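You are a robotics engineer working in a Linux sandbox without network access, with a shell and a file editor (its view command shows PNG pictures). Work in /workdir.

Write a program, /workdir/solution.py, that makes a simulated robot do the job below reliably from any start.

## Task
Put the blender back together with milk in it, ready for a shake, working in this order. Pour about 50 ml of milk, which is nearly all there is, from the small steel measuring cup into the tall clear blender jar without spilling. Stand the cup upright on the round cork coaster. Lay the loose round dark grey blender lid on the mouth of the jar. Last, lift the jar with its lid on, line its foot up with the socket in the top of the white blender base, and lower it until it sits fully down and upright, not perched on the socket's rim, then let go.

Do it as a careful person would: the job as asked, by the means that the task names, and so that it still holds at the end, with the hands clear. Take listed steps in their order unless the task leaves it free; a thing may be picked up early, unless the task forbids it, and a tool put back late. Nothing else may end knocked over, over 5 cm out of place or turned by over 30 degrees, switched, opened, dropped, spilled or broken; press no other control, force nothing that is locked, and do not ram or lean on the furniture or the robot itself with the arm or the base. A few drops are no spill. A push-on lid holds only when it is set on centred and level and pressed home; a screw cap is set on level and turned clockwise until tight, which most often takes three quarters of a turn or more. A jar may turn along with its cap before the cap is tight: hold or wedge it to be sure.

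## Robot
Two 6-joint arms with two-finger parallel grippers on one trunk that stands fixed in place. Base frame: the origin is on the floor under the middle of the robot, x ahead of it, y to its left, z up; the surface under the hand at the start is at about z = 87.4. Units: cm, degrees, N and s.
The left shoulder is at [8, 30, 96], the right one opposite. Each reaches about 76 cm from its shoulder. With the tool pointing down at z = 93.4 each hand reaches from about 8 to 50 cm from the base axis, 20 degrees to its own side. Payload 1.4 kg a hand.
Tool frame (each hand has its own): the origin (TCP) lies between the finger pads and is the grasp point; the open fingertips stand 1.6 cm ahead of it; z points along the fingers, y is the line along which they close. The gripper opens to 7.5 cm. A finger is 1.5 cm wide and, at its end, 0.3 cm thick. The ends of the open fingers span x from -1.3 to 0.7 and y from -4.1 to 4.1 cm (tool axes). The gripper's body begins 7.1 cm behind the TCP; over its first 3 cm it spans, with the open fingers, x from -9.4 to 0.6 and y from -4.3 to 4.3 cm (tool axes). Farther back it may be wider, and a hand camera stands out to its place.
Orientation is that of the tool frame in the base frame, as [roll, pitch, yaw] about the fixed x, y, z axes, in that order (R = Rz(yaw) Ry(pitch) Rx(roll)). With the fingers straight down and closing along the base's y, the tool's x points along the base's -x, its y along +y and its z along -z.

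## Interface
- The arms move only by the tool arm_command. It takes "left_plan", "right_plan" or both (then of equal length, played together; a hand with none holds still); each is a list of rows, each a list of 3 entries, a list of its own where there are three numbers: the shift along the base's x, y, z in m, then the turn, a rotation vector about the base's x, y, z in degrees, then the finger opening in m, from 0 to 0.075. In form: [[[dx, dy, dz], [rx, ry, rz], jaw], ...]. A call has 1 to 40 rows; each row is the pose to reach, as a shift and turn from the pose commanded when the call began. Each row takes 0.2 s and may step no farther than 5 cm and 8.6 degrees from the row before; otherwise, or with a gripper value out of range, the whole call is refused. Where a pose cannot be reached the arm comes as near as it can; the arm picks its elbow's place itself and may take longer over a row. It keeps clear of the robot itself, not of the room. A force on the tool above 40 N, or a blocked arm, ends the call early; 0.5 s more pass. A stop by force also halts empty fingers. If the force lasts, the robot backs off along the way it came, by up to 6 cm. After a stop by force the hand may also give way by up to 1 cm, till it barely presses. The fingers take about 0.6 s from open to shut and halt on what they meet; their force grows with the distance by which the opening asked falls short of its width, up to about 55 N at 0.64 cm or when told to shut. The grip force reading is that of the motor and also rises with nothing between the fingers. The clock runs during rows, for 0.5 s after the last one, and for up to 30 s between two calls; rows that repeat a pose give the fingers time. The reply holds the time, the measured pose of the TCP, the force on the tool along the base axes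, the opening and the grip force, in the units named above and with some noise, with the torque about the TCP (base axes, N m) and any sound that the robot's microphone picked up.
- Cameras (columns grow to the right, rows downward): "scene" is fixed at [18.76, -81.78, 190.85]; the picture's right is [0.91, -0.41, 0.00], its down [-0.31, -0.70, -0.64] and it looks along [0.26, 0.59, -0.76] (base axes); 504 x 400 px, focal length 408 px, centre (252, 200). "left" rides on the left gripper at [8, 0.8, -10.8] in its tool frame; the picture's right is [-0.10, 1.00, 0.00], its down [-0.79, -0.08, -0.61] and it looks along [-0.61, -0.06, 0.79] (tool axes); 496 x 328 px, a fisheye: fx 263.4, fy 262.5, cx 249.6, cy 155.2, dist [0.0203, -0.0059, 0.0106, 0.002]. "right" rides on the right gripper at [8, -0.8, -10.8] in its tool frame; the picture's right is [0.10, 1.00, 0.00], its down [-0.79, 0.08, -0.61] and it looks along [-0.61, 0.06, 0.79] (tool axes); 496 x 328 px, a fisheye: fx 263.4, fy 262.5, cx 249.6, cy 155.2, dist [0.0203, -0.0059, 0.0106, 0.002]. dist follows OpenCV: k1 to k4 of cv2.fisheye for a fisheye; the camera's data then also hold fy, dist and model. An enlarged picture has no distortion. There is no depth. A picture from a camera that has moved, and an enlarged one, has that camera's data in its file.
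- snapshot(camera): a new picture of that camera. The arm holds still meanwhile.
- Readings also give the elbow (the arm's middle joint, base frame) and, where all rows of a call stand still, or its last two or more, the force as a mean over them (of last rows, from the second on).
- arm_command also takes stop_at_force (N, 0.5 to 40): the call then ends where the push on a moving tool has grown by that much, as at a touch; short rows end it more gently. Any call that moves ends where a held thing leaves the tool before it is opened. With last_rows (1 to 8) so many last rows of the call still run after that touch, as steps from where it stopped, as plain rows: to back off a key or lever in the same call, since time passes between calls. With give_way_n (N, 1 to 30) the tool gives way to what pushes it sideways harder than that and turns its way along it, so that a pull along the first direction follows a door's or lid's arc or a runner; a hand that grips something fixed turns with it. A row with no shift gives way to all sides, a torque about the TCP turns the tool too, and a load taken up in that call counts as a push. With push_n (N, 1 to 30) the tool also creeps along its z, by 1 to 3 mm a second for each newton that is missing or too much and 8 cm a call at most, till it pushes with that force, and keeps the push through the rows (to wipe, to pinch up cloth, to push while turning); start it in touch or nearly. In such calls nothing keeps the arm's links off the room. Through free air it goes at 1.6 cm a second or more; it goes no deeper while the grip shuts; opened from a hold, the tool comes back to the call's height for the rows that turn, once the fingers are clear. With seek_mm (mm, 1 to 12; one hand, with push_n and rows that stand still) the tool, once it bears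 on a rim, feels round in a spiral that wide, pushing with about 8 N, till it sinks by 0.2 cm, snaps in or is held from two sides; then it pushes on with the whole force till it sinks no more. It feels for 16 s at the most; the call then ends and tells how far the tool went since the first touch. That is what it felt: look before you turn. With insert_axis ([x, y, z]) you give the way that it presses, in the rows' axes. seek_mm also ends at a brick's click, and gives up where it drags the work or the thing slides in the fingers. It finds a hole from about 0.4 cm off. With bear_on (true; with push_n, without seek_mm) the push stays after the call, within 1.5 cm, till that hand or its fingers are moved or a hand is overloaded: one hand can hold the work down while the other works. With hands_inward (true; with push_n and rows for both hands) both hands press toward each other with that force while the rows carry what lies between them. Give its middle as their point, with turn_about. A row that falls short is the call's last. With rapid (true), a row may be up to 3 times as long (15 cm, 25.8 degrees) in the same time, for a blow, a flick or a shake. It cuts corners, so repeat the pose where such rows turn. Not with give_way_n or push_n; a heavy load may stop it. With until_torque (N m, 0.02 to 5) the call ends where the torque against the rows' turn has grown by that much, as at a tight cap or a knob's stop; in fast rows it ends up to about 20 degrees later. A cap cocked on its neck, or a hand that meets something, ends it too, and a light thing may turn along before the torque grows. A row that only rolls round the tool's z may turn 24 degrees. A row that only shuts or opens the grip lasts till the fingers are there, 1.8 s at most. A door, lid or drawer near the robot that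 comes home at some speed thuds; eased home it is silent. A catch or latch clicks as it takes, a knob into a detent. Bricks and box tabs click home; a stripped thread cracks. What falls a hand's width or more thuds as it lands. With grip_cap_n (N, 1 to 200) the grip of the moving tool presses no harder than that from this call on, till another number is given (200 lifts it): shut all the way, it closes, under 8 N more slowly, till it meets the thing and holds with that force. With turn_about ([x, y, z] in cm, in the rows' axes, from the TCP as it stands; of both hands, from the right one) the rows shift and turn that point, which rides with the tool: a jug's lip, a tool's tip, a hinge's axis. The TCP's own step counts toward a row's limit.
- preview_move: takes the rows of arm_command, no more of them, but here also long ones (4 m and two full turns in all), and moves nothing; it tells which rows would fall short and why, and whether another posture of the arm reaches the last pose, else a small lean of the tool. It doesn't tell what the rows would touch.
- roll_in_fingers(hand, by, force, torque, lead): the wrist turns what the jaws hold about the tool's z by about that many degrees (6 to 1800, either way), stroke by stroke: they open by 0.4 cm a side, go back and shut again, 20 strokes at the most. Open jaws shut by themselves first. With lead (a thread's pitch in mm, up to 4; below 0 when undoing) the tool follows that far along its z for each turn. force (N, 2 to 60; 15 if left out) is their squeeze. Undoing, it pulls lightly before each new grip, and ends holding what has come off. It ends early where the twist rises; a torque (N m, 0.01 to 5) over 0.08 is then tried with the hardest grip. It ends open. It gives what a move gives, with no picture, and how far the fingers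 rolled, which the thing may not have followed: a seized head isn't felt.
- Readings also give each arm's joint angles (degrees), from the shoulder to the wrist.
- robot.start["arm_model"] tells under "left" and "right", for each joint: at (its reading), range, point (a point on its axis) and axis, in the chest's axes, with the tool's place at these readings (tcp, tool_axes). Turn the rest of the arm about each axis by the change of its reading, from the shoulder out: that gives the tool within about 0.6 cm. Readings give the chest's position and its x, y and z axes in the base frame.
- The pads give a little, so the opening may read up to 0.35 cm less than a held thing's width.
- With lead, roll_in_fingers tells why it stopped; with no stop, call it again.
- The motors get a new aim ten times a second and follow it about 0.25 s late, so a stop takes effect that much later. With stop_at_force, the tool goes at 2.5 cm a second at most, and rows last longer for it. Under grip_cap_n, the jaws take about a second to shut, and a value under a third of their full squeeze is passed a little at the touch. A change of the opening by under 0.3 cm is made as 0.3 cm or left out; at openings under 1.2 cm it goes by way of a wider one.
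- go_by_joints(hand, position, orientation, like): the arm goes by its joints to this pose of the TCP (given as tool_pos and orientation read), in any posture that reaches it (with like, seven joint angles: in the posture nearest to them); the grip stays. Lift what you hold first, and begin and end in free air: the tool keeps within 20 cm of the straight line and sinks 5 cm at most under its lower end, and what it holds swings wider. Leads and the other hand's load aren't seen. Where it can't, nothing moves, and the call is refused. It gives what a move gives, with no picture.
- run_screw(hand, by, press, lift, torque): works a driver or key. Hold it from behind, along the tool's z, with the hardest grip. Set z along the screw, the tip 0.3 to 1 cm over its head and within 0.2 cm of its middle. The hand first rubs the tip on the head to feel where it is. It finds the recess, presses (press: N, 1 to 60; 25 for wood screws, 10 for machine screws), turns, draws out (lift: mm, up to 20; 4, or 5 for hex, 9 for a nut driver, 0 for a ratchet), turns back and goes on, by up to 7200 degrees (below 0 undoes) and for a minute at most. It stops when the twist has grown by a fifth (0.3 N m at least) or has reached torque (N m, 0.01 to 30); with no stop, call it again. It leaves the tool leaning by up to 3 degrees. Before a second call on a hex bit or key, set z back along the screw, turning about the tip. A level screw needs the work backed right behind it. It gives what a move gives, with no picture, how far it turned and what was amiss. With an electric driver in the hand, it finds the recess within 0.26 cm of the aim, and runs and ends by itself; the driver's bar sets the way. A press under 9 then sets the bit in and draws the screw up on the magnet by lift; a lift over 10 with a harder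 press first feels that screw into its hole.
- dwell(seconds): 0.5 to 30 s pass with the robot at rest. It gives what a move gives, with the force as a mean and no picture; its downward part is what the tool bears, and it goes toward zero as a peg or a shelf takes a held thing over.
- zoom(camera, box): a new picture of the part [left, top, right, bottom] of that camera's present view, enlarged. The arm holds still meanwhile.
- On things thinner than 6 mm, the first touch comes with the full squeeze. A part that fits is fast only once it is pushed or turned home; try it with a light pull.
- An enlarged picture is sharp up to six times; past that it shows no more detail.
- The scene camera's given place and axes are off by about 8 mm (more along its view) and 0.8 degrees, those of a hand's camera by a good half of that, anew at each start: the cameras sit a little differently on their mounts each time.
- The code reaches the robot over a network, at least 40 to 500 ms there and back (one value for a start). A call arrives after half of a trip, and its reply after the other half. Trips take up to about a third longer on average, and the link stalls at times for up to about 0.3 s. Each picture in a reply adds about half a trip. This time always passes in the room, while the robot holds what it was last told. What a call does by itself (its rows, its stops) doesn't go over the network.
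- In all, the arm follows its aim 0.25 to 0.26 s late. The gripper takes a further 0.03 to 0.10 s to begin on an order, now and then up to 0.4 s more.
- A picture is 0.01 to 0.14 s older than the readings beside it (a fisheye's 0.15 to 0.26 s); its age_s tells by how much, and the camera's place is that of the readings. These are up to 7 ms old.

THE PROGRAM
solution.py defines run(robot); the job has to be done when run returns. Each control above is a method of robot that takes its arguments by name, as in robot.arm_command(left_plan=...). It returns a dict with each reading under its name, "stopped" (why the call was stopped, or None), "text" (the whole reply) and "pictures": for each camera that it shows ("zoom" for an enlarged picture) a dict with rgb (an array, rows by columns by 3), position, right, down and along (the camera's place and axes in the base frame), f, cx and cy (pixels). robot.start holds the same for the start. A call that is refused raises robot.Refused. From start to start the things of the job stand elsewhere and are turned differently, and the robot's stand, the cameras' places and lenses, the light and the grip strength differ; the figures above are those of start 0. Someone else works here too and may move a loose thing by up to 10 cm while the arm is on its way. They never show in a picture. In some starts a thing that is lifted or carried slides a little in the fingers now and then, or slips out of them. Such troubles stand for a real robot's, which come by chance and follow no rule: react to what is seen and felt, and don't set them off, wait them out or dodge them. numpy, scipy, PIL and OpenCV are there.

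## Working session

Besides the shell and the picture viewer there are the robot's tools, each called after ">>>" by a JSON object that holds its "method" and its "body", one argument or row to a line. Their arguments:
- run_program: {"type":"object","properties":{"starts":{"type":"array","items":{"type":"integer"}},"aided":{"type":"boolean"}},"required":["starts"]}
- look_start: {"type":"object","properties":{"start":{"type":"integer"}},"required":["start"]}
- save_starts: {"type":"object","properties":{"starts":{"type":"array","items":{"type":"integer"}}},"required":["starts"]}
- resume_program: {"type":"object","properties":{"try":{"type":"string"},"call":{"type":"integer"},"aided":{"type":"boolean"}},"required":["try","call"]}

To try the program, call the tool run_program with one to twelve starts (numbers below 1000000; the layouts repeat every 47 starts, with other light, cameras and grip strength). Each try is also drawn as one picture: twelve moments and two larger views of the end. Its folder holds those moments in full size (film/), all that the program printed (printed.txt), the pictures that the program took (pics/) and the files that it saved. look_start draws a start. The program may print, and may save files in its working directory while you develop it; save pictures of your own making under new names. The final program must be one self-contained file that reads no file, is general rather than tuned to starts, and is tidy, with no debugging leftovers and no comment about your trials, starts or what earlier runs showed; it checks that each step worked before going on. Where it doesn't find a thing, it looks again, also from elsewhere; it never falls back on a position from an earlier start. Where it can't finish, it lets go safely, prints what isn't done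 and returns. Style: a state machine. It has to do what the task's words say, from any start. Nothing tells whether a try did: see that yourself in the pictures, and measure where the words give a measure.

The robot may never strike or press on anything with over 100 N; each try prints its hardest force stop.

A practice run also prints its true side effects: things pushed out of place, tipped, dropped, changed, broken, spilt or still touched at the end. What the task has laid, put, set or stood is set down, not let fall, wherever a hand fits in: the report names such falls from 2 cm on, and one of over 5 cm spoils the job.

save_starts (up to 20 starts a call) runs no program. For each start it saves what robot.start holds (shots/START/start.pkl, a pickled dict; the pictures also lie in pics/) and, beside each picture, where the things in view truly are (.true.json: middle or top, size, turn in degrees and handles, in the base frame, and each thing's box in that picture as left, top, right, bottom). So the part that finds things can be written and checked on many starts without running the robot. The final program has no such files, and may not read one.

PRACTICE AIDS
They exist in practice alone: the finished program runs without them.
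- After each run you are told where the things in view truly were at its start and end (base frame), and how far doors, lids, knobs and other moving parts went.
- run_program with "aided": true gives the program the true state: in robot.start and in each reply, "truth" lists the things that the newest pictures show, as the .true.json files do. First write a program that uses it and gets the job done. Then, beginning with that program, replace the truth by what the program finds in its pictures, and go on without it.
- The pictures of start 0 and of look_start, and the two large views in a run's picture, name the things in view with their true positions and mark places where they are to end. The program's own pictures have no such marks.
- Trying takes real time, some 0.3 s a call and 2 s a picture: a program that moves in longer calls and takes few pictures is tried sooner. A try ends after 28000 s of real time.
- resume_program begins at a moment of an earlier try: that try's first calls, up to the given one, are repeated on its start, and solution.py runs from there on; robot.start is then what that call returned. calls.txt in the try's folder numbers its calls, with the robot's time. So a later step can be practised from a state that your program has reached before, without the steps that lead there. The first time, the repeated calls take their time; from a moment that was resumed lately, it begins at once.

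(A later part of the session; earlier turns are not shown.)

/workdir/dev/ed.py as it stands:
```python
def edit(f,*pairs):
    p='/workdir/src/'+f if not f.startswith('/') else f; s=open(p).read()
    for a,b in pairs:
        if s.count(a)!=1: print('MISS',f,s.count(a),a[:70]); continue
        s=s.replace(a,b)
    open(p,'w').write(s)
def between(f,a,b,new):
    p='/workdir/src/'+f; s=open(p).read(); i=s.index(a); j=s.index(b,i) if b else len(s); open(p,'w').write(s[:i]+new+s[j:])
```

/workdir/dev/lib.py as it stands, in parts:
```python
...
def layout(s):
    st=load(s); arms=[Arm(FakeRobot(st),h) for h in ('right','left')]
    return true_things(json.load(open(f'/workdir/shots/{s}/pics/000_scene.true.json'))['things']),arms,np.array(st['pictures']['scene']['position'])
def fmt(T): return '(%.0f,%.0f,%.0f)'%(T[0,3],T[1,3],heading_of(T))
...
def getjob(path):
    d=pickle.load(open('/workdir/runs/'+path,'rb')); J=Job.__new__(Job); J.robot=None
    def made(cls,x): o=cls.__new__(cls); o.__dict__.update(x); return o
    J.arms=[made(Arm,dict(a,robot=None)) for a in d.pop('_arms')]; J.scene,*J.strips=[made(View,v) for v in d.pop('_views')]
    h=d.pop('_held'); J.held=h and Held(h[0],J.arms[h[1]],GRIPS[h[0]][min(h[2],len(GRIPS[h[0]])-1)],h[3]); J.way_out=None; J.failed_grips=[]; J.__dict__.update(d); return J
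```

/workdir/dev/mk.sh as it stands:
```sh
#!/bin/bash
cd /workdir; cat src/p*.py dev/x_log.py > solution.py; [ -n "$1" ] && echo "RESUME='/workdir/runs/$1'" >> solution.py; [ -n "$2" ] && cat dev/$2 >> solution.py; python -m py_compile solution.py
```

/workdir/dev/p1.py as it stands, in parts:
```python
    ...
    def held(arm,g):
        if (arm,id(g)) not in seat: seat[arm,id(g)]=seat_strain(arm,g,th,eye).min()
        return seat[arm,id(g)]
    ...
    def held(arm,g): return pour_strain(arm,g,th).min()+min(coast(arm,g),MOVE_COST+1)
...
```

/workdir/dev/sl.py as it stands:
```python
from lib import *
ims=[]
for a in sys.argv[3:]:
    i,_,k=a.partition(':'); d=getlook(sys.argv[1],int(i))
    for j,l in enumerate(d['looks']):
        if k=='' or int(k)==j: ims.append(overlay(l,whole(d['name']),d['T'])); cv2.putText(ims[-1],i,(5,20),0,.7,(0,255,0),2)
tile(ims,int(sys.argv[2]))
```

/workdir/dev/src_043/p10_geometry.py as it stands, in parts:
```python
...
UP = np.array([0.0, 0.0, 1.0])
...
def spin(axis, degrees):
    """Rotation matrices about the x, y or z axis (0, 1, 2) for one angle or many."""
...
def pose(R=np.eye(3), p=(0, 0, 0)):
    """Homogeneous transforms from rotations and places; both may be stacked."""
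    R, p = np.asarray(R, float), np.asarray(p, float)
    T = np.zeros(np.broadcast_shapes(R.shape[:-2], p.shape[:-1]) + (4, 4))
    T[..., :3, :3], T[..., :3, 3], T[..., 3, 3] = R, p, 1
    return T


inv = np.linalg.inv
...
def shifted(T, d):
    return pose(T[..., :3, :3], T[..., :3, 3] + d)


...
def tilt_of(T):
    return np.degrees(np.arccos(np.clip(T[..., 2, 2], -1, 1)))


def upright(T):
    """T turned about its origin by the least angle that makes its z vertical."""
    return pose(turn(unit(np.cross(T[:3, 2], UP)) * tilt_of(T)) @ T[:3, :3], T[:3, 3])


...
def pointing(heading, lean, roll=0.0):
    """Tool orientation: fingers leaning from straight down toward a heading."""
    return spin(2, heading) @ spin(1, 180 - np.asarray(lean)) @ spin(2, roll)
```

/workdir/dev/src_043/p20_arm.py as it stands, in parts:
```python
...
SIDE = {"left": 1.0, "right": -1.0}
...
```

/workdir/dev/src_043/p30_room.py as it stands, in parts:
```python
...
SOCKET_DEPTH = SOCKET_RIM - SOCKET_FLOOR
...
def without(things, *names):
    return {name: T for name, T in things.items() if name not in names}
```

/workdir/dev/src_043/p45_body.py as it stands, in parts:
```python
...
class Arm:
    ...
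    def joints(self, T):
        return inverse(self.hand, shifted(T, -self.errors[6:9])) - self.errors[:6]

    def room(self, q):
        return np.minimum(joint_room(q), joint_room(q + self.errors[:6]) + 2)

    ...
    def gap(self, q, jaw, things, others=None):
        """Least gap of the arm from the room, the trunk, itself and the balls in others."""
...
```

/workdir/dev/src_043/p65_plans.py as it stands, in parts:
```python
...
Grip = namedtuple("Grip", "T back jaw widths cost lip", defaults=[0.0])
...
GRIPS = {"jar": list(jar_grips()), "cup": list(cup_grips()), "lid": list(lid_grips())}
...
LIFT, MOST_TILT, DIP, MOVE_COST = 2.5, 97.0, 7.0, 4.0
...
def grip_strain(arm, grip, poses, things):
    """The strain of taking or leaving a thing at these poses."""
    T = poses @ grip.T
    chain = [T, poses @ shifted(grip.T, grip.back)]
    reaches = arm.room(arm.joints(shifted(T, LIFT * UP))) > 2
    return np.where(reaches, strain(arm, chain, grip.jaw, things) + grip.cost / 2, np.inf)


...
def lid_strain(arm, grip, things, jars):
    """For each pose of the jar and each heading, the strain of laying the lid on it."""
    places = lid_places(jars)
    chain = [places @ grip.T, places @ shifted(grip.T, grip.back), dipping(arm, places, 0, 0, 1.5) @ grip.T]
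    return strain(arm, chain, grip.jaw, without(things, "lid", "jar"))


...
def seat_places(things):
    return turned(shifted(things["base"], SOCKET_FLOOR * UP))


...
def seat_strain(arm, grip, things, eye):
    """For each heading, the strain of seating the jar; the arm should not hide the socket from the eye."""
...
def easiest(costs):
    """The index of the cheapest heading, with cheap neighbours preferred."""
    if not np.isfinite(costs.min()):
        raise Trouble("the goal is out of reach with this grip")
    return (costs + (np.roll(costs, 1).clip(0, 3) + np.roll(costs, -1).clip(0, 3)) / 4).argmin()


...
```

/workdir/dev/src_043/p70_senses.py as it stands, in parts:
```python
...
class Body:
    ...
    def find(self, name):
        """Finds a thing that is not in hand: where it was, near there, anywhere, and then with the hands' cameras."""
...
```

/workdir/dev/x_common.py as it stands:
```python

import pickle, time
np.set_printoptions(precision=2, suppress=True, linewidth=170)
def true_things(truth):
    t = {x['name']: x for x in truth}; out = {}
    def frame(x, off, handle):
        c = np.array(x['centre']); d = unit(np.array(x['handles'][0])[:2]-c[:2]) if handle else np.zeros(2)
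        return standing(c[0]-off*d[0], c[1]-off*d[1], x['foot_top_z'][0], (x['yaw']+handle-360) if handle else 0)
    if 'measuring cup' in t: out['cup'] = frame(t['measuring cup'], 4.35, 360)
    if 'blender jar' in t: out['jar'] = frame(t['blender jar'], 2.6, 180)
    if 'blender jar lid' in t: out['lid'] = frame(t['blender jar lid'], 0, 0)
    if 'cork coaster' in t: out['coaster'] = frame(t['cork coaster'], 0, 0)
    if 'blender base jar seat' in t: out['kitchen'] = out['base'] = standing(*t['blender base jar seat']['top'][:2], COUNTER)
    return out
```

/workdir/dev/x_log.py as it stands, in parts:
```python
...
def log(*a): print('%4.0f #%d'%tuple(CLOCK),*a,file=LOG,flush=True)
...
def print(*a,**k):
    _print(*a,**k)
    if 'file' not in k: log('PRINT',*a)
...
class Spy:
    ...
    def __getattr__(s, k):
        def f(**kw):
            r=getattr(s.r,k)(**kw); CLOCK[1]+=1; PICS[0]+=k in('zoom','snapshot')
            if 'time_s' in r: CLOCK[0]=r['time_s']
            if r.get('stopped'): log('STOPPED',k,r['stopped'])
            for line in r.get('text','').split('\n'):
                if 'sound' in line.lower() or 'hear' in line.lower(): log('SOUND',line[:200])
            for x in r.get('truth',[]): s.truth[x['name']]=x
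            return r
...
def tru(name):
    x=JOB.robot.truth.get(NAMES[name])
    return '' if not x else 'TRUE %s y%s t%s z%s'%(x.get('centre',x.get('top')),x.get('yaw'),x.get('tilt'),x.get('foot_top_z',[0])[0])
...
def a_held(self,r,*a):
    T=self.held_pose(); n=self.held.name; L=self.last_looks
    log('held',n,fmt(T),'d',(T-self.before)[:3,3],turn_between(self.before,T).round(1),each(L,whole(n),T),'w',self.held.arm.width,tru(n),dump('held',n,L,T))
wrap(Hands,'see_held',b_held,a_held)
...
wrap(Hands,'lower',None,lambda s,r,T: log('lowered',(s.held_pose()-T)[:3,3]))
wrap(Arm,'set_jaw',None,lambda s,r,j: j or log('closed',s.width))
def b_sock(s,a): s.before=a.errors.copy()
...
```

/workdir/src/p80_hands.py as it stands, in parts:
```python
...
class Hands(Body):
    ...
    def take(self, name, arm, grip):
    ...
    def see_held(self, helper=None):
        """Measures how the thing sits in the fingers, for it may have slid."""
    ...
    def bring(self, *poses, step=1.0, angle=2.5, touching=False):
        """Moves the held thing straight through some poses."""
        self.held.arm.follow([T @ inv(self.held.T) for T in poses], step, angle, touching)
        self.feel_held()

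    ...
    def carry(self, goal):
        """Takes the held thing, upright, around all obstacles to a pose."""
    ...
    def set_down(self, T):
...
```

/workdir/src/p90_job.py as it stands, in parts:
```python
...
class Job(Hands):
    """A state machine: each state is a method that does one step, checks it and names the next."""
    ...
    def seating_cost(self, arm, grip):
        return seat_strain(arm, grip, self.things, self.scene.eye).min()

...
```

```bash
cd /workdir/dev; python - <<'E'
from ed import *
edit('/workdir/dev/x_log.py',("if 'time_s' in r: CLOCK[0]=r['time_s']","if 'time_s' in r: CLOCK[0]=r['time_s']; s.force={h:r.get(h+'_grip_force') for h in SIDE}"),
 ("log('closed',s.width)","log('closed',s.width,'F',s.robot.force[s.hand])"),
 ("'w',self.held.arm.width,tru(n)","'w',self.held.arm.width,'F',self.robot.force[self.held.arm.hand],tru(n)"))
E
cat > x_e3.py <<'E'

VAR=(-58,3.1,97,13.8)
def take_jar(self):
    across,depth,lean,z=VAR
    T = pose(spin(1, 5.2) @ pointing(180 + across, lean), [9.88 + 0.091 * z, 0, z]) @ pose(p=depth * UP)
    grip=Grip(T, -(depth + 4.2) * T[:3, 2], 3.6, (1.1, 2.2), 0); arm=self.arms[1]
    self.find("closed jar")
    log('strain',grip_strain(arm,grip,self.things['closed jar'][None],without(self.things,'closed jar')),self.seating_cost(arm,grip))
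    self.take("closed jar",arm,grip); self.see_held()
    seat = seat_places(self.things)[easiest(seat_strain(arm, grip, self.things, self.scene.eye))]
    if tilt_of(inv(self.held.T@grip.T))>12: return
    self.carry(shifted(seat, (SOCKET_DEPTH + LIFT) * UP)); self.see_held()
Job.take_jar=take_jar
E
./mk.sh 043_start31/state271.pkl x_e3.py
```

```text
(no output)
```

>>> {"method": "resume_program", "body": {
  "try": "043_start31",
  "call": 271,
  "aided": true
}}

```text
start 31: the program ran to its end; ended at 407 s after 25 calls; force stops 0; side effects: blender jar is still touched; picture: runs/045_start31/film.png
truly, at the start (base frame, cm): measuring cup middle [50.8, -35.2, 94.0], turned 170.0 degrees; blender jar middle [45.8, -10.0, 102.4], turned 163.0 degrees; cork coaster middle [53.2, 12.8, 91.6], turned 89.0 degrees; blender jar lid middle [50.0, -50.0, 93.5], turned -180.0 degrees; blender base jar seat top [76.5, -26.5, 104.9], turned -80.0 degrees; knotted salt sachet middle [47.5, 38.5, 95.5], turned 180.0 degrees; crumpled freezer bag middle [57.0, 54.0, 93.1], turned 180.0 degrees; coffee carafe middle [46.1, -86.3, 104.2], turned 138.0 degrees; small cutting board middle [56.0, 58.5, 91.6], turned -180.0 degrees; corner cupboard door middle [25.3, -69.9, 48.7], turned to 0.0 degrees (shut 0.0, open 100.0); pot cupboard right door middle [39.9, 27.1, 48.7], turned to 0.0 degrees (shut 0.0, open 100.0)
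truly, at the end (base frame, cm): measuring cup middle [49.7, 12.2, 94.5], turned -161.0 degrees; blender jar middle [41.3, -12.7, 102.6], turned 115.0 degrees; cork coaster middle [53.4, 13.0, 91.6], turned 89.0 degrees; blender jar lid middle [41.2, -10.9, 115.2], turned -51.0 degrees; blender base jar seat top [76.5, -26.5, 104.9], turned -80.0 degrees; blender base dial middle [66.7, -28.2, 98.4], turned to 0.0 degrees (shut 0.0, open 140.0); broccoli floret middle [71.1, -2.9, 102.2], turned 12.0 degrees; broccoli floret middle [74.1, -5.6, 103.7], turned 105.0 degrees; broccoli floret middle [70.0, 0.7, 98.8], turned 165.0 degrees; broccoli floret middle [73.0, -2.8, 98.1], turned -123.0 degrees; blender base middle [76.5, -26.5, 99.6], turned -80.0 degrees; broccoli floret middle [71.2, 1.6, 103.2], turned -129.0 degrees; broccoli floret middle [68.3, 5.1, 101.3], turned -31.0 degrees; kettle switch middle [69.4, -41.0, 95.2], turned to 0.0 degrees (shut 0.0, open 14.0); broccoli floret middle [77.4, -5.4, 100.5], turned -75.0 degrees; broccoli floret middle [71.4, 3.5, 96.0], turned -87.0 degrees
truly, parts that move: corner cupboard door turns from 0 (shut) to 100 (open) degrees: 0 at the start, 0 to 0 on the way, 0 at the end; pot cupboard right door turns from 0 (shut) to 100 (open) degrees: 0 at the start, 0 to 0 on the way, 0 at the end; blender base dial turns from 0 (shut) to 140 (open) degrees: 0 at the start, 0 to 0 on the way, 0 at the end; kettle switch turns from 0 (shut) to 14 (open) degrees: 0 at the start, 0 to 0 on the way, 0 at the end; kettle lid turns from 0 (shut) to 82 (open) degrees: -0 at the start, -0 to -0 on the way, -0 at the end; toaster browning dial turns from 0 (shut) to 250 (open) degrees: 100 at the start, 100 to 100 on the way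, 100 at the end; toaster lever slides from 0 (shut) to 74 (open) mm: -0 at the start, -0 to -0 on the way, -0 at the end; breakfast top drawer slides from 0 (shut) to 400 (open) mm: 0 at the start, 0 to 0 on the way, 0 at the end
Not done: seat the jar in the base
```

```bash
cd /workdir/runs; cut -c1-200 045_start31/log.txt
```

```text
 376 #272 refine closed jar True (44.73,-8.63,91.40 h-90.9 t0.0) d [-0.03 -0.01  0.  ] [0.54] TRUE [43.9, -11.5, 102.4] y89.0 t0 z91.4 L0
 376 #272 strain [0.08] 0.6758385997131122
 392 #283 closed 1.49 F 54.7
 395 #288 held closed jar (40.49,-11.38,93.63 h-90.7 t18.4) d [-4.96 -2.96 -1.81] [-10.9  18.   -0.7] [0.61 0.04] w 1.62 F 54.9 TRUE [42.1, -13.2, 104.1] y90.0 t25 z89.1 L1
 406 #296 held closed jar (41.72,-8.65,90.02 h-80.9 t3.8) d [-1.55  0.37  0.17] [ 5.5 -8.9 11.5] [0.53 0.01] w 1.49 F 55.0 TRUE [41.3, -12.7, 102.6] y115.0 t5 z90.5 L2
 406 #296 PRINT Not done: seat the jar in the base
```

```bash
cd /workdir/dev; sed -i 's/^VAR=.*/VAR=(-80,2.1,97,13.8)/' x_e3.py; sed -i 's/^    seat = .*/    return/' x_e3.py; ./mk.sh 043_start31/state271.pkl x_e3.py
```

```text
(no output)
```

>>> {"method": "resume_program", "body": {
  "try": "043_start31",
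  "call": 271,
  "aided": true
}}

```text
start 31: the program ran to its end; ended at 402 s after 20 calls; force stops 0; side effects: blender jar is still touched; picture: runs/046_start31/film.png
truly, at the start (base frame, cm): measuring cup middle [50.8, -35.2, 94.0], turned 170.0 degrees; blender jar middle [45.8, -10.0, 102.4], turned 163.0 degrees; cork coaster middle [53.2, 12.8, 91.6], turned 89.0 degrees; blender jar lid middle [50.0, -50.0, 93.5], turned -180.0 degrees; blender base jar seat top [76.5, -26.5, 104.9], turned -80.0 degrees; knotted salt sachet middle [47.5, 38.5, 95.5], turned 180.0 degrees; crumpled freezer bag middle [57.0, 54.0, 93.1], turned 180.0 degrees; coffee carafe middle [46.1, -86.3, 104.2], turned 138.0 degrees; small cutting board middle [56.0, 58.5, 91.6], turned -180.0 degrees; corner cupboard door middle [25.3, -69.9, 48.7], turned to 0.0 degrees (shut 0.0, open 100.0); pot cupboard right door middle [39.9, 27.1, 48.7], turned to 0.0 degrees (shut 0.0, open 100.0)
truly, at the end (base frame, cm): measuring cup middle [49.7, 12.2, 94.5], turned -161.0 degrees; blender jar middle [44.1, -11.8, 104.6], turned 89.0 degrees; cork coaster middle [53.4, 13.0, 91.6], turned 89.0 degrees; blender jar lid middle [44.3, -8.8, 116.9], turned -76.0 degrees; blender base jar seat top [76.5, -26.5, 104.9], turned -80.0 degrees; blender base dial middle [66.7, -28.2, 98.4], turned to 0.0 degrees (shut 0.0, open 140.0); broccoli floret middle [71.1, -2.9, 102.2], turned 12.0 degrees; broccoli floret middle [74.1, -5.6, 103.7], turned 105.0 degrees; broccoli floret middle [70.0, 0.7, 98.8], turned 165.0 degrees; broccoli floret middle [71.2, 1.6, 103.2], turned -129.0 degrees; blender base middle [76.5, -26.5, 99.6], turned -80.0 degrees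; broccoli floret middle [73.0, -2.8, 98.1], turned -123.0 degrees; kettle switch middle [69.4, -41.0, 95.2], turned to 0.0 degrees (shut 0.0, open 14.0); broccoli floret middle [68.3, 5.1, 101.3], turned -31.0 degrees; knotted salt sachet middle [47.5, 38.5, 95.5], turned 180.0 degrees; broccoli floret middle [77.4, -5.4, 100.5], turned -75.0 degrees
truly, parts that move: corner cupboard door turns from 0 (shut) to 100 (open) degrees: 0 at the start, 0 to 0 on the way, 0 at the end; pot cupboard right door turns from 0 (shut) to 100 (open) degrees: 0 at the start, 0 to 0 on the way, 0 at the end; blender base dial turns from 0 (shut) to 140 (open) degrees: 0 at the start, 0 to 0 on the way, 0 at the end; kettle switch turns from 0 (shut) to 14 (open) degrees: 0 at the start, 0 to 0 on the way, 0 at the end; breakfast top drawer slides from 0 (shut) to 400 (open) mm: 0 at the start, 0 to 0 on the way, 0 at the end
Not done: seat the jar in the base
```

```bash
cd /workdir/runs; cut -c1-200 046_start31/log.txt
```

```text
 376 #272 refine closed jar True (44.72,-8.68,91.40 h-90.5 t0.0) d [-0.04 -0.06  0.  ] [0.54] TRUE [43.9, -11.5, 102.4] y89.0 t0 z91.4 L0
 376 #272 strain [0.09] inf
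 393 #283 closed 1.54 F 55.4
 395 #288 held closed jar (44.63,-8.63,93.06 h-90.3 t0.3) d [-0.1   0.26 -0.13] [ 0.9 -0.1  0.5] [0.5  0.18] w 1.54 F 55.3 TRUE [43.9, -11.7, 103.8] y89.0 t2 z92.3 L1
 401 #291 held closed jar (45.01,-8.38,93.79 h-90.9 t0.6) d [0.35 0.22 0.04] [ 0.5 -0.6 -0.2] [0.48 0.15] w 1.54 F 55.1 TRUE [44.1, -11.8, 104.6] y89.0 t2 z93.1 L2
 401 #291 PRINT Not done: seat the jar in the base
```

```bash
cd /workdir/dev; cat > x_e3.py <<'E'

def take_jar(self):
  for across,depth,lean,z in ((-72,2.1,97,13.8),(-72,2.1,104,14.8),(-66,2.1,97,13.8),(-58,2.1,90,11.2),(-58,2.1,97,13.8)):
    T = pose(spin(1, 5.2) @ pointing(180 + across, lean), [9.88 + 0.091 * z, 0, z]) @ pose(p=depth * UP)
    grip=Grip(T, -(depth + 4.2) * T[:3, 2], 3.6, (1.1, 2.2), 0); arm=self.arms[1]
    self.find("closed jar"); P=self.things['closed jar']
    c=grip_strain(arm,grip,P[None],without(self.things,'closed jar'))
    log('strain',across,lean,c,self.seating_cost(arm,grip))
    if not np.isfinite(c): continue
    self.take("closed jar",arm,grip); self.bring(shifted(P,8*UP),step=2.5); self.see_held()
    if tilt_of(inv(self.held.T@grip.T))>12: return
    self.set_down(P)
Job.take_jar=take_jar
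E
./mk.sh 043_start31/state271.pkl x_e3.py
```

```text
(no output)
```

>>> {"method": "resume_program", "body": {
  "try": "043_start31",
  "call": 271,
  "aided": true
}}

```text
start 31: the program ran to its end; ended at 459 s after 64 calls; force stops 0; side effects: blender jar is still touched; picture: runs/047_start31/film.png
truly, at the start (base frame, cm): measuring cup middle [50.8, -35.2, 94.0], turned 170.0 degrees; blender jar middle [45.8, -10.0, 102.4], turned 163.0 degrees; cork coaster middle [53.2, 12.8, 91.6], turned 89.0 degrees; blender jar lid middle [50.0, -50.0, 93.5], turned -180.0 degrees; blender base jar seat top [76.5, -26.5, 104.9], turned -80.0 degrees; knotted salt sachet middle [47.5, 38.5, 95.5], turned 180.0 degrees; crumpled freezer bag middle [57.0, 54.0, 93.1], turned 180.0 degrees; coffee carafe middle [46.1, -86.3, 104.2], turned 138.0 degrees; small cutting board middle [56.0, 58.5, 91.6], turned -180.0 degrees; corner cupboard door middle [25.3, -69.9, 48.7], turned to 0.0 degrees (shut 0.0, open 100.0); pot cupboard right door middle [39.9, 27.1, 48.7], turned to 0.0 degrees (shut 0.0, open 100.0)
truly, at the end (base frame, cm): measuring cup middle [49.7, 12.2, 94.5], turned -161.0 degrees; blender jar middle [43.7, -11.8, 106.2], turned 88.0 degrees; cork coaster middle [53.4, 13.0, 91.6], turned 89.0 degrees; blender jar lid middle [45.7, -8.3, 118.2], turned -78.0 degrees; blender base jar seat top [76.5, -26.5, 104.9], turned -80.0 degrees; blender base dial middle [66.7, -28.2, 98.4], turned to 0.0 degrees (shut 0.0, open 140.0); broccoli floret middle [71.1, -2.9, 102.2], turned 12.0 degrees; broccoli floret middle [74.1, -5.6, 103.7], turned 105.0 degrees; broccoli floret middle [71.2, 1.6, 103.2], turned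 -129.0 degrees; broccoli floret middle [70.0, 0.7, 98.8], turned 165.0 degrees; broccoli floret middle [73.0, -2.8, 98.1], turned -123.0 degrees; blender base middle [76.5, -26.5, 99.6], turned -80.0 degrees; broccoli floret middle [68.3, 5.1, 101.3], turned -31.0 degrees; knotted salt sachet middle [47.5, 38.5, 95.5], turned 180.0 degrees; kettle switch middle [69.4, -41.0, 95.2], turned to 0.0 degrees (shut 0.0, open 14.0); broccoli floret middle [77.4, -5.4, 100.5], turned -75.0 degrees
truly, parts that move: corner cupboard door turns from 0 (shut) to 100 (open) degrees: 0 at the start, 0 to 0 on the way, 0 at the end; pot cupboard right door turns from 0 (shut) to 100 (open) degrees: 0 at the start, 0 to 0 on the way, 0 at the end; blender base dial turns from 0 (shut) to 140 (open) degrees: 0 at the start, 0 to 0 on the way, 0 at the end; kettle switch turns from 0 (shut) to 14 (open) degrees: 0 at the start, 0 to 0 on the way, 0 at the end; breakfast top drawer slides from 0 (shut) to 400 (open) mm: 0 at the start, 0 to 0 on the way, 0 at the end
Not done: seat the jar in the base
```

```bash
cd /workdir/runs; grep -v refine 047_start31/log.txt | cut -c1-200 
```

```text
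 376 #272 strain -72 97 [0.18] 1.553378738109071
 394 #282 closed 1.54 F 55.0
 397 #287 held closed jar (44.16,-9.17,93.15 h-89.9 t1.8) d [-0.53 -0.48 -0.14] [-0.5  0.9  1.2] [0.6  0.09] w 1.54 F 55.0 TRUE [43.9, -11.6, 104.0] y90.0 t2 z92.6 L1
 405 #292 held closed jar (44.90,-8.76,99.54 h-90.2 t0.9) d [ 0.04 -0.01  0.04] [-0.3 -0.4  0.3] [0.55 0.15] w 1.54 F 54.9 TRUE [44.3, -11.3, 110.3] y89.0 t1 z99.0 L2
 412 #298 held closed jar (44.44,-8.74,93.31 h-90.5 t1.1) d [ 0.02 -0.16 -0.05] [-0.2  0.1 -0.4] [0.63 0.11] w 1.54 F 55.3 TRUE [44.1, -11.3, 104.1] y89.0 t1 z92.9 L3
 424 #306 lowered [ 0.44 -0.    0.4 ]
 430 #312 strain -72 104 [1.44] 0.75
 441 #321 closed 1.65 F 54.7
 444 #326 held closed jar (40.38,-10.79,92.69 h-87.3 t12.0) d [-3.64 -2.02 -0.63] [-5.3  9.9  3. ] [0.61 0.16] w 1.65 F 54.8 TRUE [41.9, -12.4, 103.5] y92.0 t12 z90.5 L6
 458 #335 held closed jar (42.66,-9.98,95.33 h-91.3 t9.6) d [-0.28 -0.17  0.05] [-0.6  1.4 -0.6] [0.58 0.16] w 1.62 F 55.0 TRUE [43.7, -11.8, 106.2] y88.0 t10 z93.5 L7
 458 #335 PRINT Not done: seat the jar in the base
```

```bash
cd /workdir/dev; sed -i 's/for across,depth,lean,z in .*/for across,depth,lean,z in ((-72,2.1,97,13.8),(-72,2.1,90,12.6),(-66,2.1,97,13.8),(-66,2.1,90,11.2),(-58,2.1,90,11.2),(-58,2.1,97,13.8)):/' x_e3.py; ./mk.sh 043_start31/state271.pkl x_e3.py
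```

```text
(no output)
```

>>> {"method": "resume_program", "body": {
  "try": "043_start31",
  "call": 271,
  "aided": true
}}

```text
start 31: the program ran to its end; ended at 577 s after 157 calls; force stops 0; side effects: none; picture: runs/048_start31/film.png
truly, at the start (base frame, cm): measuring cup middle [50.8, -35.2, 94.0], turned 170.0 degrees; blender jar middle [45.8, -10.0, 102.4], turned 163.0 degrees; cork coaster middle [53.2, 12.8, 91.6], turned 89.0 degrees; blender jar lid middle [50.0, -50.0, 93.5], turned -180.0 degrees; blender base jar seat top [76.5, -26.5, 104.9], turned -80.0 degrees; knotted salt sachet middle [47.5, 38.5, 95.5], turned 180.0 degrees; crumpled freezer bag middle [57.0, 54.0, 93.1], turned 180.0 degrees; coffee carafe middle [46.1, -86.3, 104.2], turned 138.0 degrees; small cutting board middle [56.0, 58.5, 91.6], turned -180.0 degrees; corner cupboard door middle [25.3, -69.9, 48.7], turned to 0.0 degrees (shut 0.0, open 100.0); pot cupboard right door middle [39.9, 27.1, 48.7], turned to 0.0 degrees (shut 0.0, open 100.0)
truly, at the end (base frame, cm): measuring cup middle [49.7, 12.2, 94.5], turned -161.0 degrees; blender jar middle [45.4, -12.1, 102.4], turned 88.0 degrees; cork coaster middle [53.4, 13.0, 91.6], turned 89.0 degrees; blender jar lid middle [45.5, -9.5, 114.9], turned -77.0 degrees; blender base jar seat top [76.5, -26.5, 104.9], turned -80.0 degrees; blender base dial middle [66.7, -28.2, 98.4], turned to 0.0 degrees (shut 0.0, open 140.0); kettle switch middle [69.4, -41.0, 95.2], turned to 0.0 degrees (shut 0.0, open 14.0); knotted salt sachet middle [47.5, 38.5, 95.5], turned 180.0 degrees; broccoli floret middle [71.1, -2.9, 102.2], turned 12.0 degrees; blender base middle [76.5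, -26.5, 99.6], turned -80.0 degrees; broccoli floret middle [74.1, -5.6, 103.7], turned 105.0 degrees; broccoli floret middle [70.0, 0.7, 98.8], turned 165.0 degrees; broccoli floret middle [73.0, -2.8, 98.1], turned -123.0 degrees; broccoli floret middle [71.2, 1.6, 103.2], turned -129.0 degrees; broccoli floret middle [68.3, 5.1, 101.3], turned -31.0 degrees; breakfast top drawer middle [57.8, -11.7, 70.4], slid to 0.0 (shut 0.0, open 40.0)
truly, parts that move: corner cupboard door turns from 0 (shut) to 100 (open) degrees: 0 at the start, 0 to 0 on the way, 0 at the end; pot cupboard right door turns from 0 (shut) to 100 (open) degrees: 0 at the start, 0 to 0 on the way, 0 at the end; blender base dial turns from 0 (shut) to 140 (open) degrees: 0 at the start, 0 to 0 on the way, 0 at the end; kettle switch turns from 0 (shut) to 14 (open) degrees: 0 at the start, 0 to 0 on the way, 0 at the end; breakfast top drawer slides from 0 (shut) to 400 (open) mm: 0 at the start, 0 to 0 on the way, 0 at the end
Not done: seat the jar in the base
```

```bash
cd /workdir/runs; grep -v "refine\|lowered" 048_start31/log.txt | cut -c1-200 
```

```text
 376 #272 strain -72 97 [0.18] 1.553378738109071
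 395 #282 closed 1.54 F 55.0
 397 #287 held closed jar (43.86,-8.83,93.15 h-90.0 t2.1) d [-0.67 -0.01 -0.1 ] [0.4 1.4 0.7] [0.52 0.17] w 1.54 F 54.8 TRUE [43.9, -11.7, 103.9] y89.0 t2 z92.5 L1
 405 #292 held closed jar (44.65,-8.77,99.36 h-90.7 t0.5) d [-0.08 -0.15 -0.09] [-0.4  0.1 -0.2] [0.48 0.19] w 1.54 F 54.9 TRUE [44.3, -11.5, 110.2] y89.0 t2 z98.8 L2
 413 #298 held closed jar (44.91,-8.55,93.54 h-90.6 t0.2) d [0.37 0.11 0.09] [-0.2 -1.   0.1] [0.59 0.23] w 1.54 F 54.8 TRUE [44.3, -11.4, 104.5] y89.0 t1 z93.2 L3
 429 #310 strain -72 90 [0.04] inf
 440 #319 closed 1.54 F 55.4
 443 #324 held closed jar (44.77,-9.53,93.30 h-91.0 t1.4) d [-0.35 -0.25 -0.15] [-0.5  0.3  0.6] [0.61 0.15] w 1.54 F 55.3 TRUE [44.3, -12.0, 104.1] y89.0 t2 z92.8 L6
 451 #329 held closed jar (45.18,-9.03,99.49 h-91.7 t0.3) d [-0.01  0.1  -0.01] [ 0.2  0.2 -0.3] [0.5 0.2] w 1.54 F 54.6 TRUE [44.6, -11.8, 110.2] y89.0 t1 z99.1 L7
 459 #335 held closed jar (44.87,-9.03,93.59 h-90.6 t0.9) d [-0.06 -0.06  0.01] [-0.2  0.1  0.5] [0.61 0.17] w 1.54 F 54.9 TRUE [44.5, -11.8, 104.4] y89.0 t1 z93.2 L8
 474 #346 strain -66 97 [0.13] 0.8841387603934452
 487 #355 closed 1.59 F 55.0
 489 #360 held closed jar (45.36,-9.73,93.25 h-91.4 t1.6) d [-0.27 -0.31 -0.17] [-0.5  0.4  0.7] [0.65 0.15] w 1.59 F 55.1 TRUE [45.0, -12.2, 104.1] y89.0 t2 z92.7 L11
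 499 #367 held closed jar (45.91,-9.14,99.67 h-91.7 t0.6) d [-0.04  0.05 -0.05] [-0.2  0.1 -0.2] [0.53 0.23] w 1.59 F 54.9 TRUE [45.2, -11.8, 110.5] y89.0 t1 z99.3 L12
 506 #373 held closed jar (43.97,-10.00,93.13 h-90.0 t5.9) d [-1.56 -0.72 -0.46] [-2.4  4.6  1. ] [0.67 0.2 ] w 1.59 F 55.2 TRUE [44.4, -12.3, 104.0] y90.0 t6 z91.9 L13
 513 #377 held closed jar (45.92,-9.57,93.73 h-92.0 t0.4) d [ 0.08 -0.18  0.04] [-0.1  0.1 -0.5] [0.65 0.16] w 1.57 F 54.5 TRUE [45.2, -12.3, 104.6] y89.0 t1 z93.5 L14
 528 #388 strain -66 90 [inf] 1.2766399291209747
 528 #389 strain -58 90 [inf] 0.9375
 528 #390 strain -58 97 [0.15] 0.65625
 541 #399 closed 1.57 F 54.7
 544 #404 held closed jar (45.59,-9.51,93.31 h-91.5 t1.1) d [-0.21 -0.27 -0.17] [-0.2  0.2 -0.3] [0.64 0.19] w 1.57 F 55.3 TRUE [45.1, -12.2, 104.2] y90.0 t1 z92.9 L19
 552 #409 held closed jar (46.03,-9.02,99.64 h-90.6 t0.7) d [-0.    0.1   0.05] [-0.1 -0.1  0.9] [0.58 0.23] w 1.57 F 55.1 TRUE [45.2, -11.8, 110.5] y90.0 t0 z99.4 L20
 559 #415 held closed jar (45.68,-9.38,93.37 h-90.7 t1.2) d [-0.15 -0.06 -0.03] [-0.1  0.3  0.4] [0.66 0.22] w 1.57 F 54.8 TRUE [45.2, -12.1, 104.3] y90.0 t1 z93.0 L21
 577 #428 PRINT Not done: seat the jar in the base
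```

```bash
cd /workdir/dev; export OMP_NUM_THREADS=1; awk '/== lay_lid/{f=1} f' ../runs/043_start28/log.txt | cut -c1-175 | head -18; python - <<'E'
from lib import *
J=getjob('043_start28/state287.pkl'); T=J.things['lid']; print(fmt(T),T[2,3],tilt_of(T),fmt(J.things['jar']))
for arm in J.arms:
  for g in GRIPS['lid']:
    q=arm.joints(np.array([T@g.T,T@shifted(g.T,g.back),shifted(T@g.T,LIFT*UP)]))
    print(arm.hand,arm.room(q),arm.gap(np.nan_to_num(q),g.jaw,without(J.things,'lid')),lid_strain(arm,g,J.things,J.things['jar']).min()) if arm.room(q).max()>-30 else 0
th,arms,eye=layout(21)
for across,lean,z in product((58,64,68,72),(90,97,104),(11.2,13.8)):
    T = pose(spin(1, 5.2) @ pointing(180 + across, lean), [9.88 + 0.091 * z, 0, z]) @ pose(p=2.1 * UP)
    print(across,lean,z,'%.1f'%seat_strain(arms[0],Grip(T, -6.3 * T[:3, 2], 3.6, (1.1, 1.9), 0),{n:th[n] for n in('base','kitchen')},eye).min(),end=' | ')
E
```

```text
 423 #287 == lay_lid real 743 cpu 87 pics 144
 437 #297 refine jar True (48.42,-17.13,91.40 h135.7 t0.0) d [0.01 0.02 0.  ] [0.44] TRUE [46.1, -15.7, 102.4] y-44.0 t0 z91.4 L39
 437 #299 held lid (48.54,-17.04,115.83 h18.8 t2.4) d [0.26 0.1  0.16] [ 0.4 -1.8  1.8] [0.23 0.34] w 3.86 TRUE [47.8, -17.5, 118.3] y-163.0 t2 z116.0 L40
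 443 #304 held lid (48.92,-16.92,115.31 h14.8 t7.2) d [-0.08  0.    0.01] [ 0.3  0.2 -0.7] [0.22 0.34] w 3.86 TRUE [48.0, -17.4, 117.7] y-166.0 t7 z114.7 L41
 456 #308 lowered [-0.12 -0.03  0.25]
 461 #312 refine jar True (48.41,-17.16,91.40 h135.2 t0.0) d [-0.   -0.03  0.  ] [0.43] TRUE [46.1, -15.7, 102.4] y-44.0 t0 z91.4 L42
 461 #314 see_askew lid True (47.93,-17.36,112.78 h-0.0 t6.3) d [-0.36 -0.19 -0.02] [0.35 0.27] TRUE [47.7, -17.5, 115.2] y-165.0 t4 z112.4 L43
 461 #314 PRINT lay_lid: the lid does not lie flat on the jar
 461 #314 == recover real 849 cpu 95 pics 156
 465 #316 == take_lid real 855 cpu 95 pics 157
 465 #317 refine lid False (47.93,-17.36,112.78 h-0.0 t6.3) d [0. 0. 0.] [0.31] TRUE [47.7, -17.5, 115.2] y-165.0 t4 z112.4 L44
 471 #320 refine lid True (48.00,-17.13,112.77 h-0.0 t6.3) d [ 0.06  0.23 -0.01] [0.57] TRUE [47.7, -17.5, 115.2] y-165.0 t4 z112.4 L45
 471 #321 refine jar True (48.44,-17.20,91.40 h136.6 t0.0) d [ 0.03 -0.03  0.  ] [0.5] TRUE [46.1, -15.7, 102.4] y-44.0 t0 z91.4 L46
 471 #321 PRINT take_lid: no grip on the lid leads to its goal
 471 #321 == recover real 872 cpu 96 pics 161
 474 #323 == take_lid real 876 cpu 96 pics 162
 474 #324 refine lid True (48.02,-17.06,112.77 h-0.0 t6.3) d [ 0.03  0.07 -0.  ] [0.58] TRUE [47.7, -17.5, 115.2] y-165.0 t4 z112.4 L47
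 474 #325 refine jar True (48.43,-17.20,91.40 h136.5 t0.0) d [-0.01 -0.01  0.  ] [0.52] TRUE [46.1, -15.7, 102.4] y-44.0 t0 z91.4 L48Traceback (most recent call last):
  File "<stdin>", line 2, in <module>
KeyError: 'lid'
```

```bash
cd /workdir/dev; export OMP_NUM_THREADS=1; python - <<'E'
from lib import *
J=getjob('043_start28/state316.pkl'); T=J.things['lid']; print(fmt(T),T[2,3],tilt_of(T),fmt(J.things['jar']))
for arm in J.arms:
  for g in GRIPS['lid']:
   for T in (J.things['lid'],upright(J.things['lid'])):
    q=arm.joints(np.array([T@g.T,T@shifted(g.T,g.back),shifted(T@g.T,LIFT*UP)]))
    print(arm.hand,arm.room(q),arm.gap(np.nan_to_num(q),g.jaw,without(J.things,'lid')),lid_strain(arm,g,J.things,J.things['jar']).min()) if arm.room(q).max()>-10 else 0
th,arms,eye=layout(21)
for across,lean,z in product((58,64,68,72),(90,97,104),(11.2,13.8)):
    T = pose(spin(1, 5.2) @ pointing(180 + across, lean), [9.88 + 0.091 * z, 0, z]) @ pose(p=2.1 * UP)
    print(across,lean,z,'%.1f'%seat_strain(arms[1],Grip(T, -6.3 * T[:3, 2], 3.6, (1.1, 1.9), 0),{n:th[n] for n in('base','kitchen')},eye).min() if 0 else '%.1f'%min(seat_strain(a,Grip(T, -6.3 * T[:3, 2], 3.6, (1.1, 1.9), 0),{n:th[n] for n in('base','kitchen')},eye).min() for a in arms),end=' | ')
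E
python sl.py 043_start28 4 41 43 45
```

```text
(48,-17,-0) 112.78048681091332 6.286969093482002 (48,-17,135)
right [  6.12 -99.   -99.  ] [ 3.05 19.16 19.16] 0.22483016516527302
right [  9.76 -99.   -99.  ] [ 3.18 21.74 21.7 ] 0.20211862956782162
right [28.08  7.87 14.89] [3.22 5.71 4.88] 0.20211862956782162
right [ 13.58 -99.   -13.21] [ 3.22 18.08  4.77] 0.28041057447644435
right [30.33 11.44 17.84] [3.37 5.8  4.99] 0.28041057447644435
right [ 16.82 -99.    -2.98] [ 3.18 14.23  4.85] 0.22483016516527696
58 90 11.2 0.0 | 58 90 13.8 inf | 58 97 11.2 0.0 | 58 97 13.8 0.0 | 58 104 11.2 0.0 | 58 104 13.8 0.0 | 64 90 11.2 0.5 | 64 90 13.8 inf | 64 97 11.2 0.0 | 64 97 13.8 0.1 | 64 104 11.2 0.0 | 64 104 13.8 0.0 | 68 90 11.2 1.1 | 68 90 13.8 inf | 68 97 11.2 0.0 | 68 97 13.8 0.4 | 68 104 11.2 0.0 | 68 104 13.8 0.0 | 72 90 11.2 inf | 72 90 13.8 inf | 72 97 11.2 0.2 | 72 97 13.8 1.2 | 72 104 11.2 0.0 | 72 104 13.8 0.1 | 
```

View /workdir/dev/a.png

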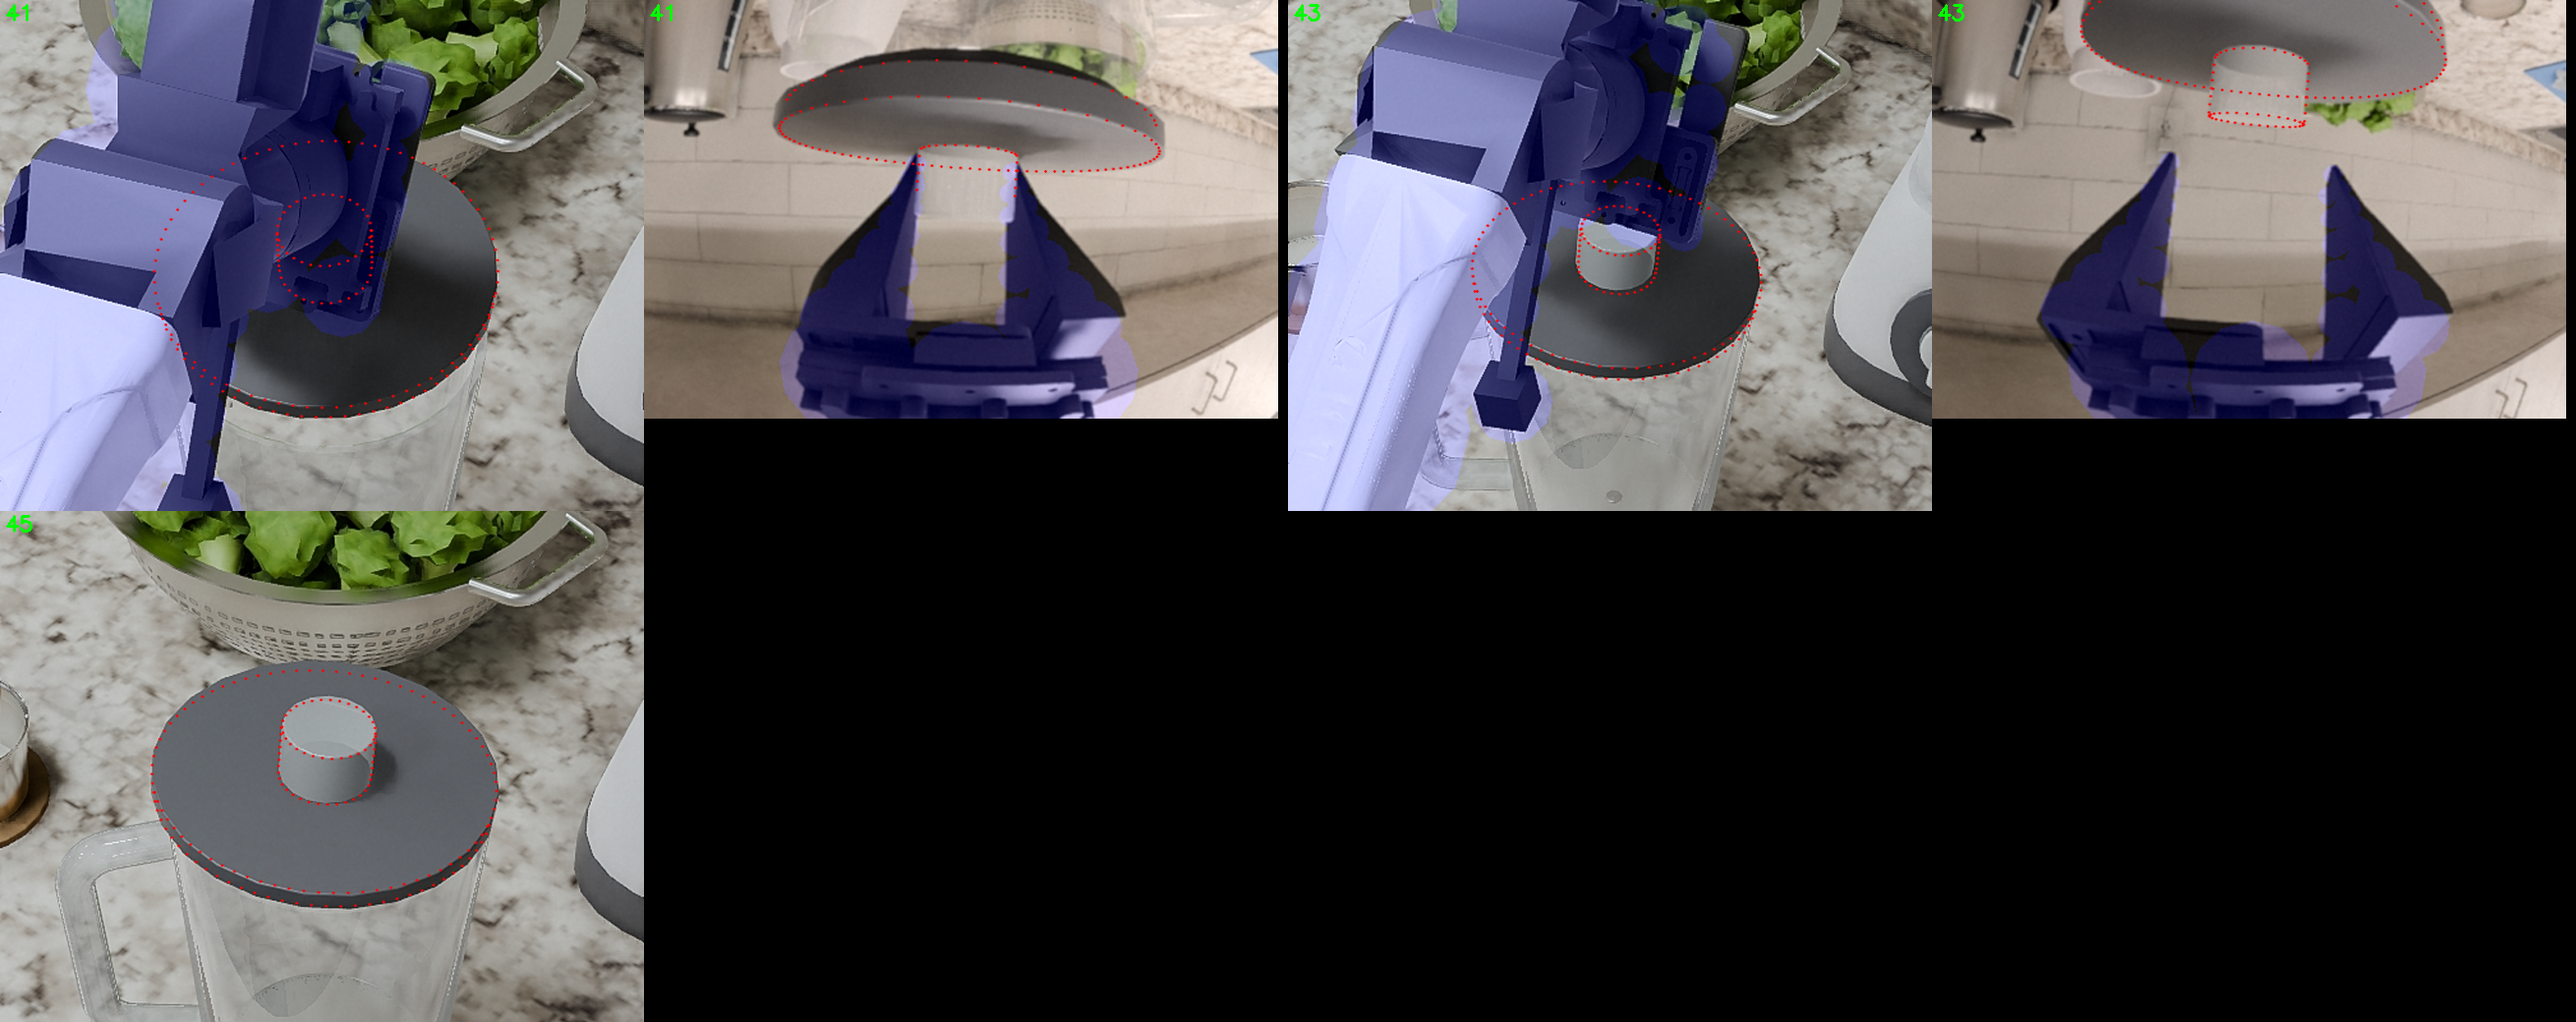

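```bash
cd /workdir/runs; python - <<'E'
import glob,re
for r in sorted(glob.glob('039_*')+glob.glob('04[0-3]_*')):
    on=False; out=[]
    for l in open(r+'/log.txt'):
        if '==' in l: on='lay_lid' in l
        if on and 'lowered' in l: out.append(l.split('[')[1].strip()[:-1].split()[-1])
        m=re.search(r'see_askew lid (\w+) .* t([\d.]+)\) .* t(\d+) z',l)
        if on and m: out.append('%s %s/%s;'%(m[1][0],m[2],m[3]))
    if out: print(r[-8:].split('t')[-1],*out,end=' | ')
E
```

```text
10 0.41 T 0.5/0; | 11 0. T 0.1/0; | 13 0.17 T 0.3/0; | 14 -0.15 T 0.8/0; | 15 0.47 T 0.3/0; | 16 0.58 T 3.2/4; 0.53 T 4.6/5; 0.47 T 3.2/4; 0.45 T 3.5/4; 0.71 T 4.7/5; 0.47 T 2.6/3; | 2 0.07 T 0.5/0; | 3 -0.05 T 0.5/0; | 4 0.12 T 1.0/0; | 6 -0.23 T 0.4/0; | 7 0.52 T 4.5/4; 0.56 T 2.9/3; | 9 0.46 T 0.3/0; | 18 -0.1 T 0.7/0; | 19 0.37 0.37 0.42 -0.15 T 1.1/0; | 20 -0.27 T 0.8/0; | 21 -0.21 T 1.1/0; | 22 -0.15 T 0.1/0; | 25 -0.19 T 0.3/0; | 28 0.25 T 6.3/4; | 29 0.42 -0.18 T 0.7/0; | 30 -0.12 T 0.5/0; | 31 0.05 T 0.5/0; | 
```

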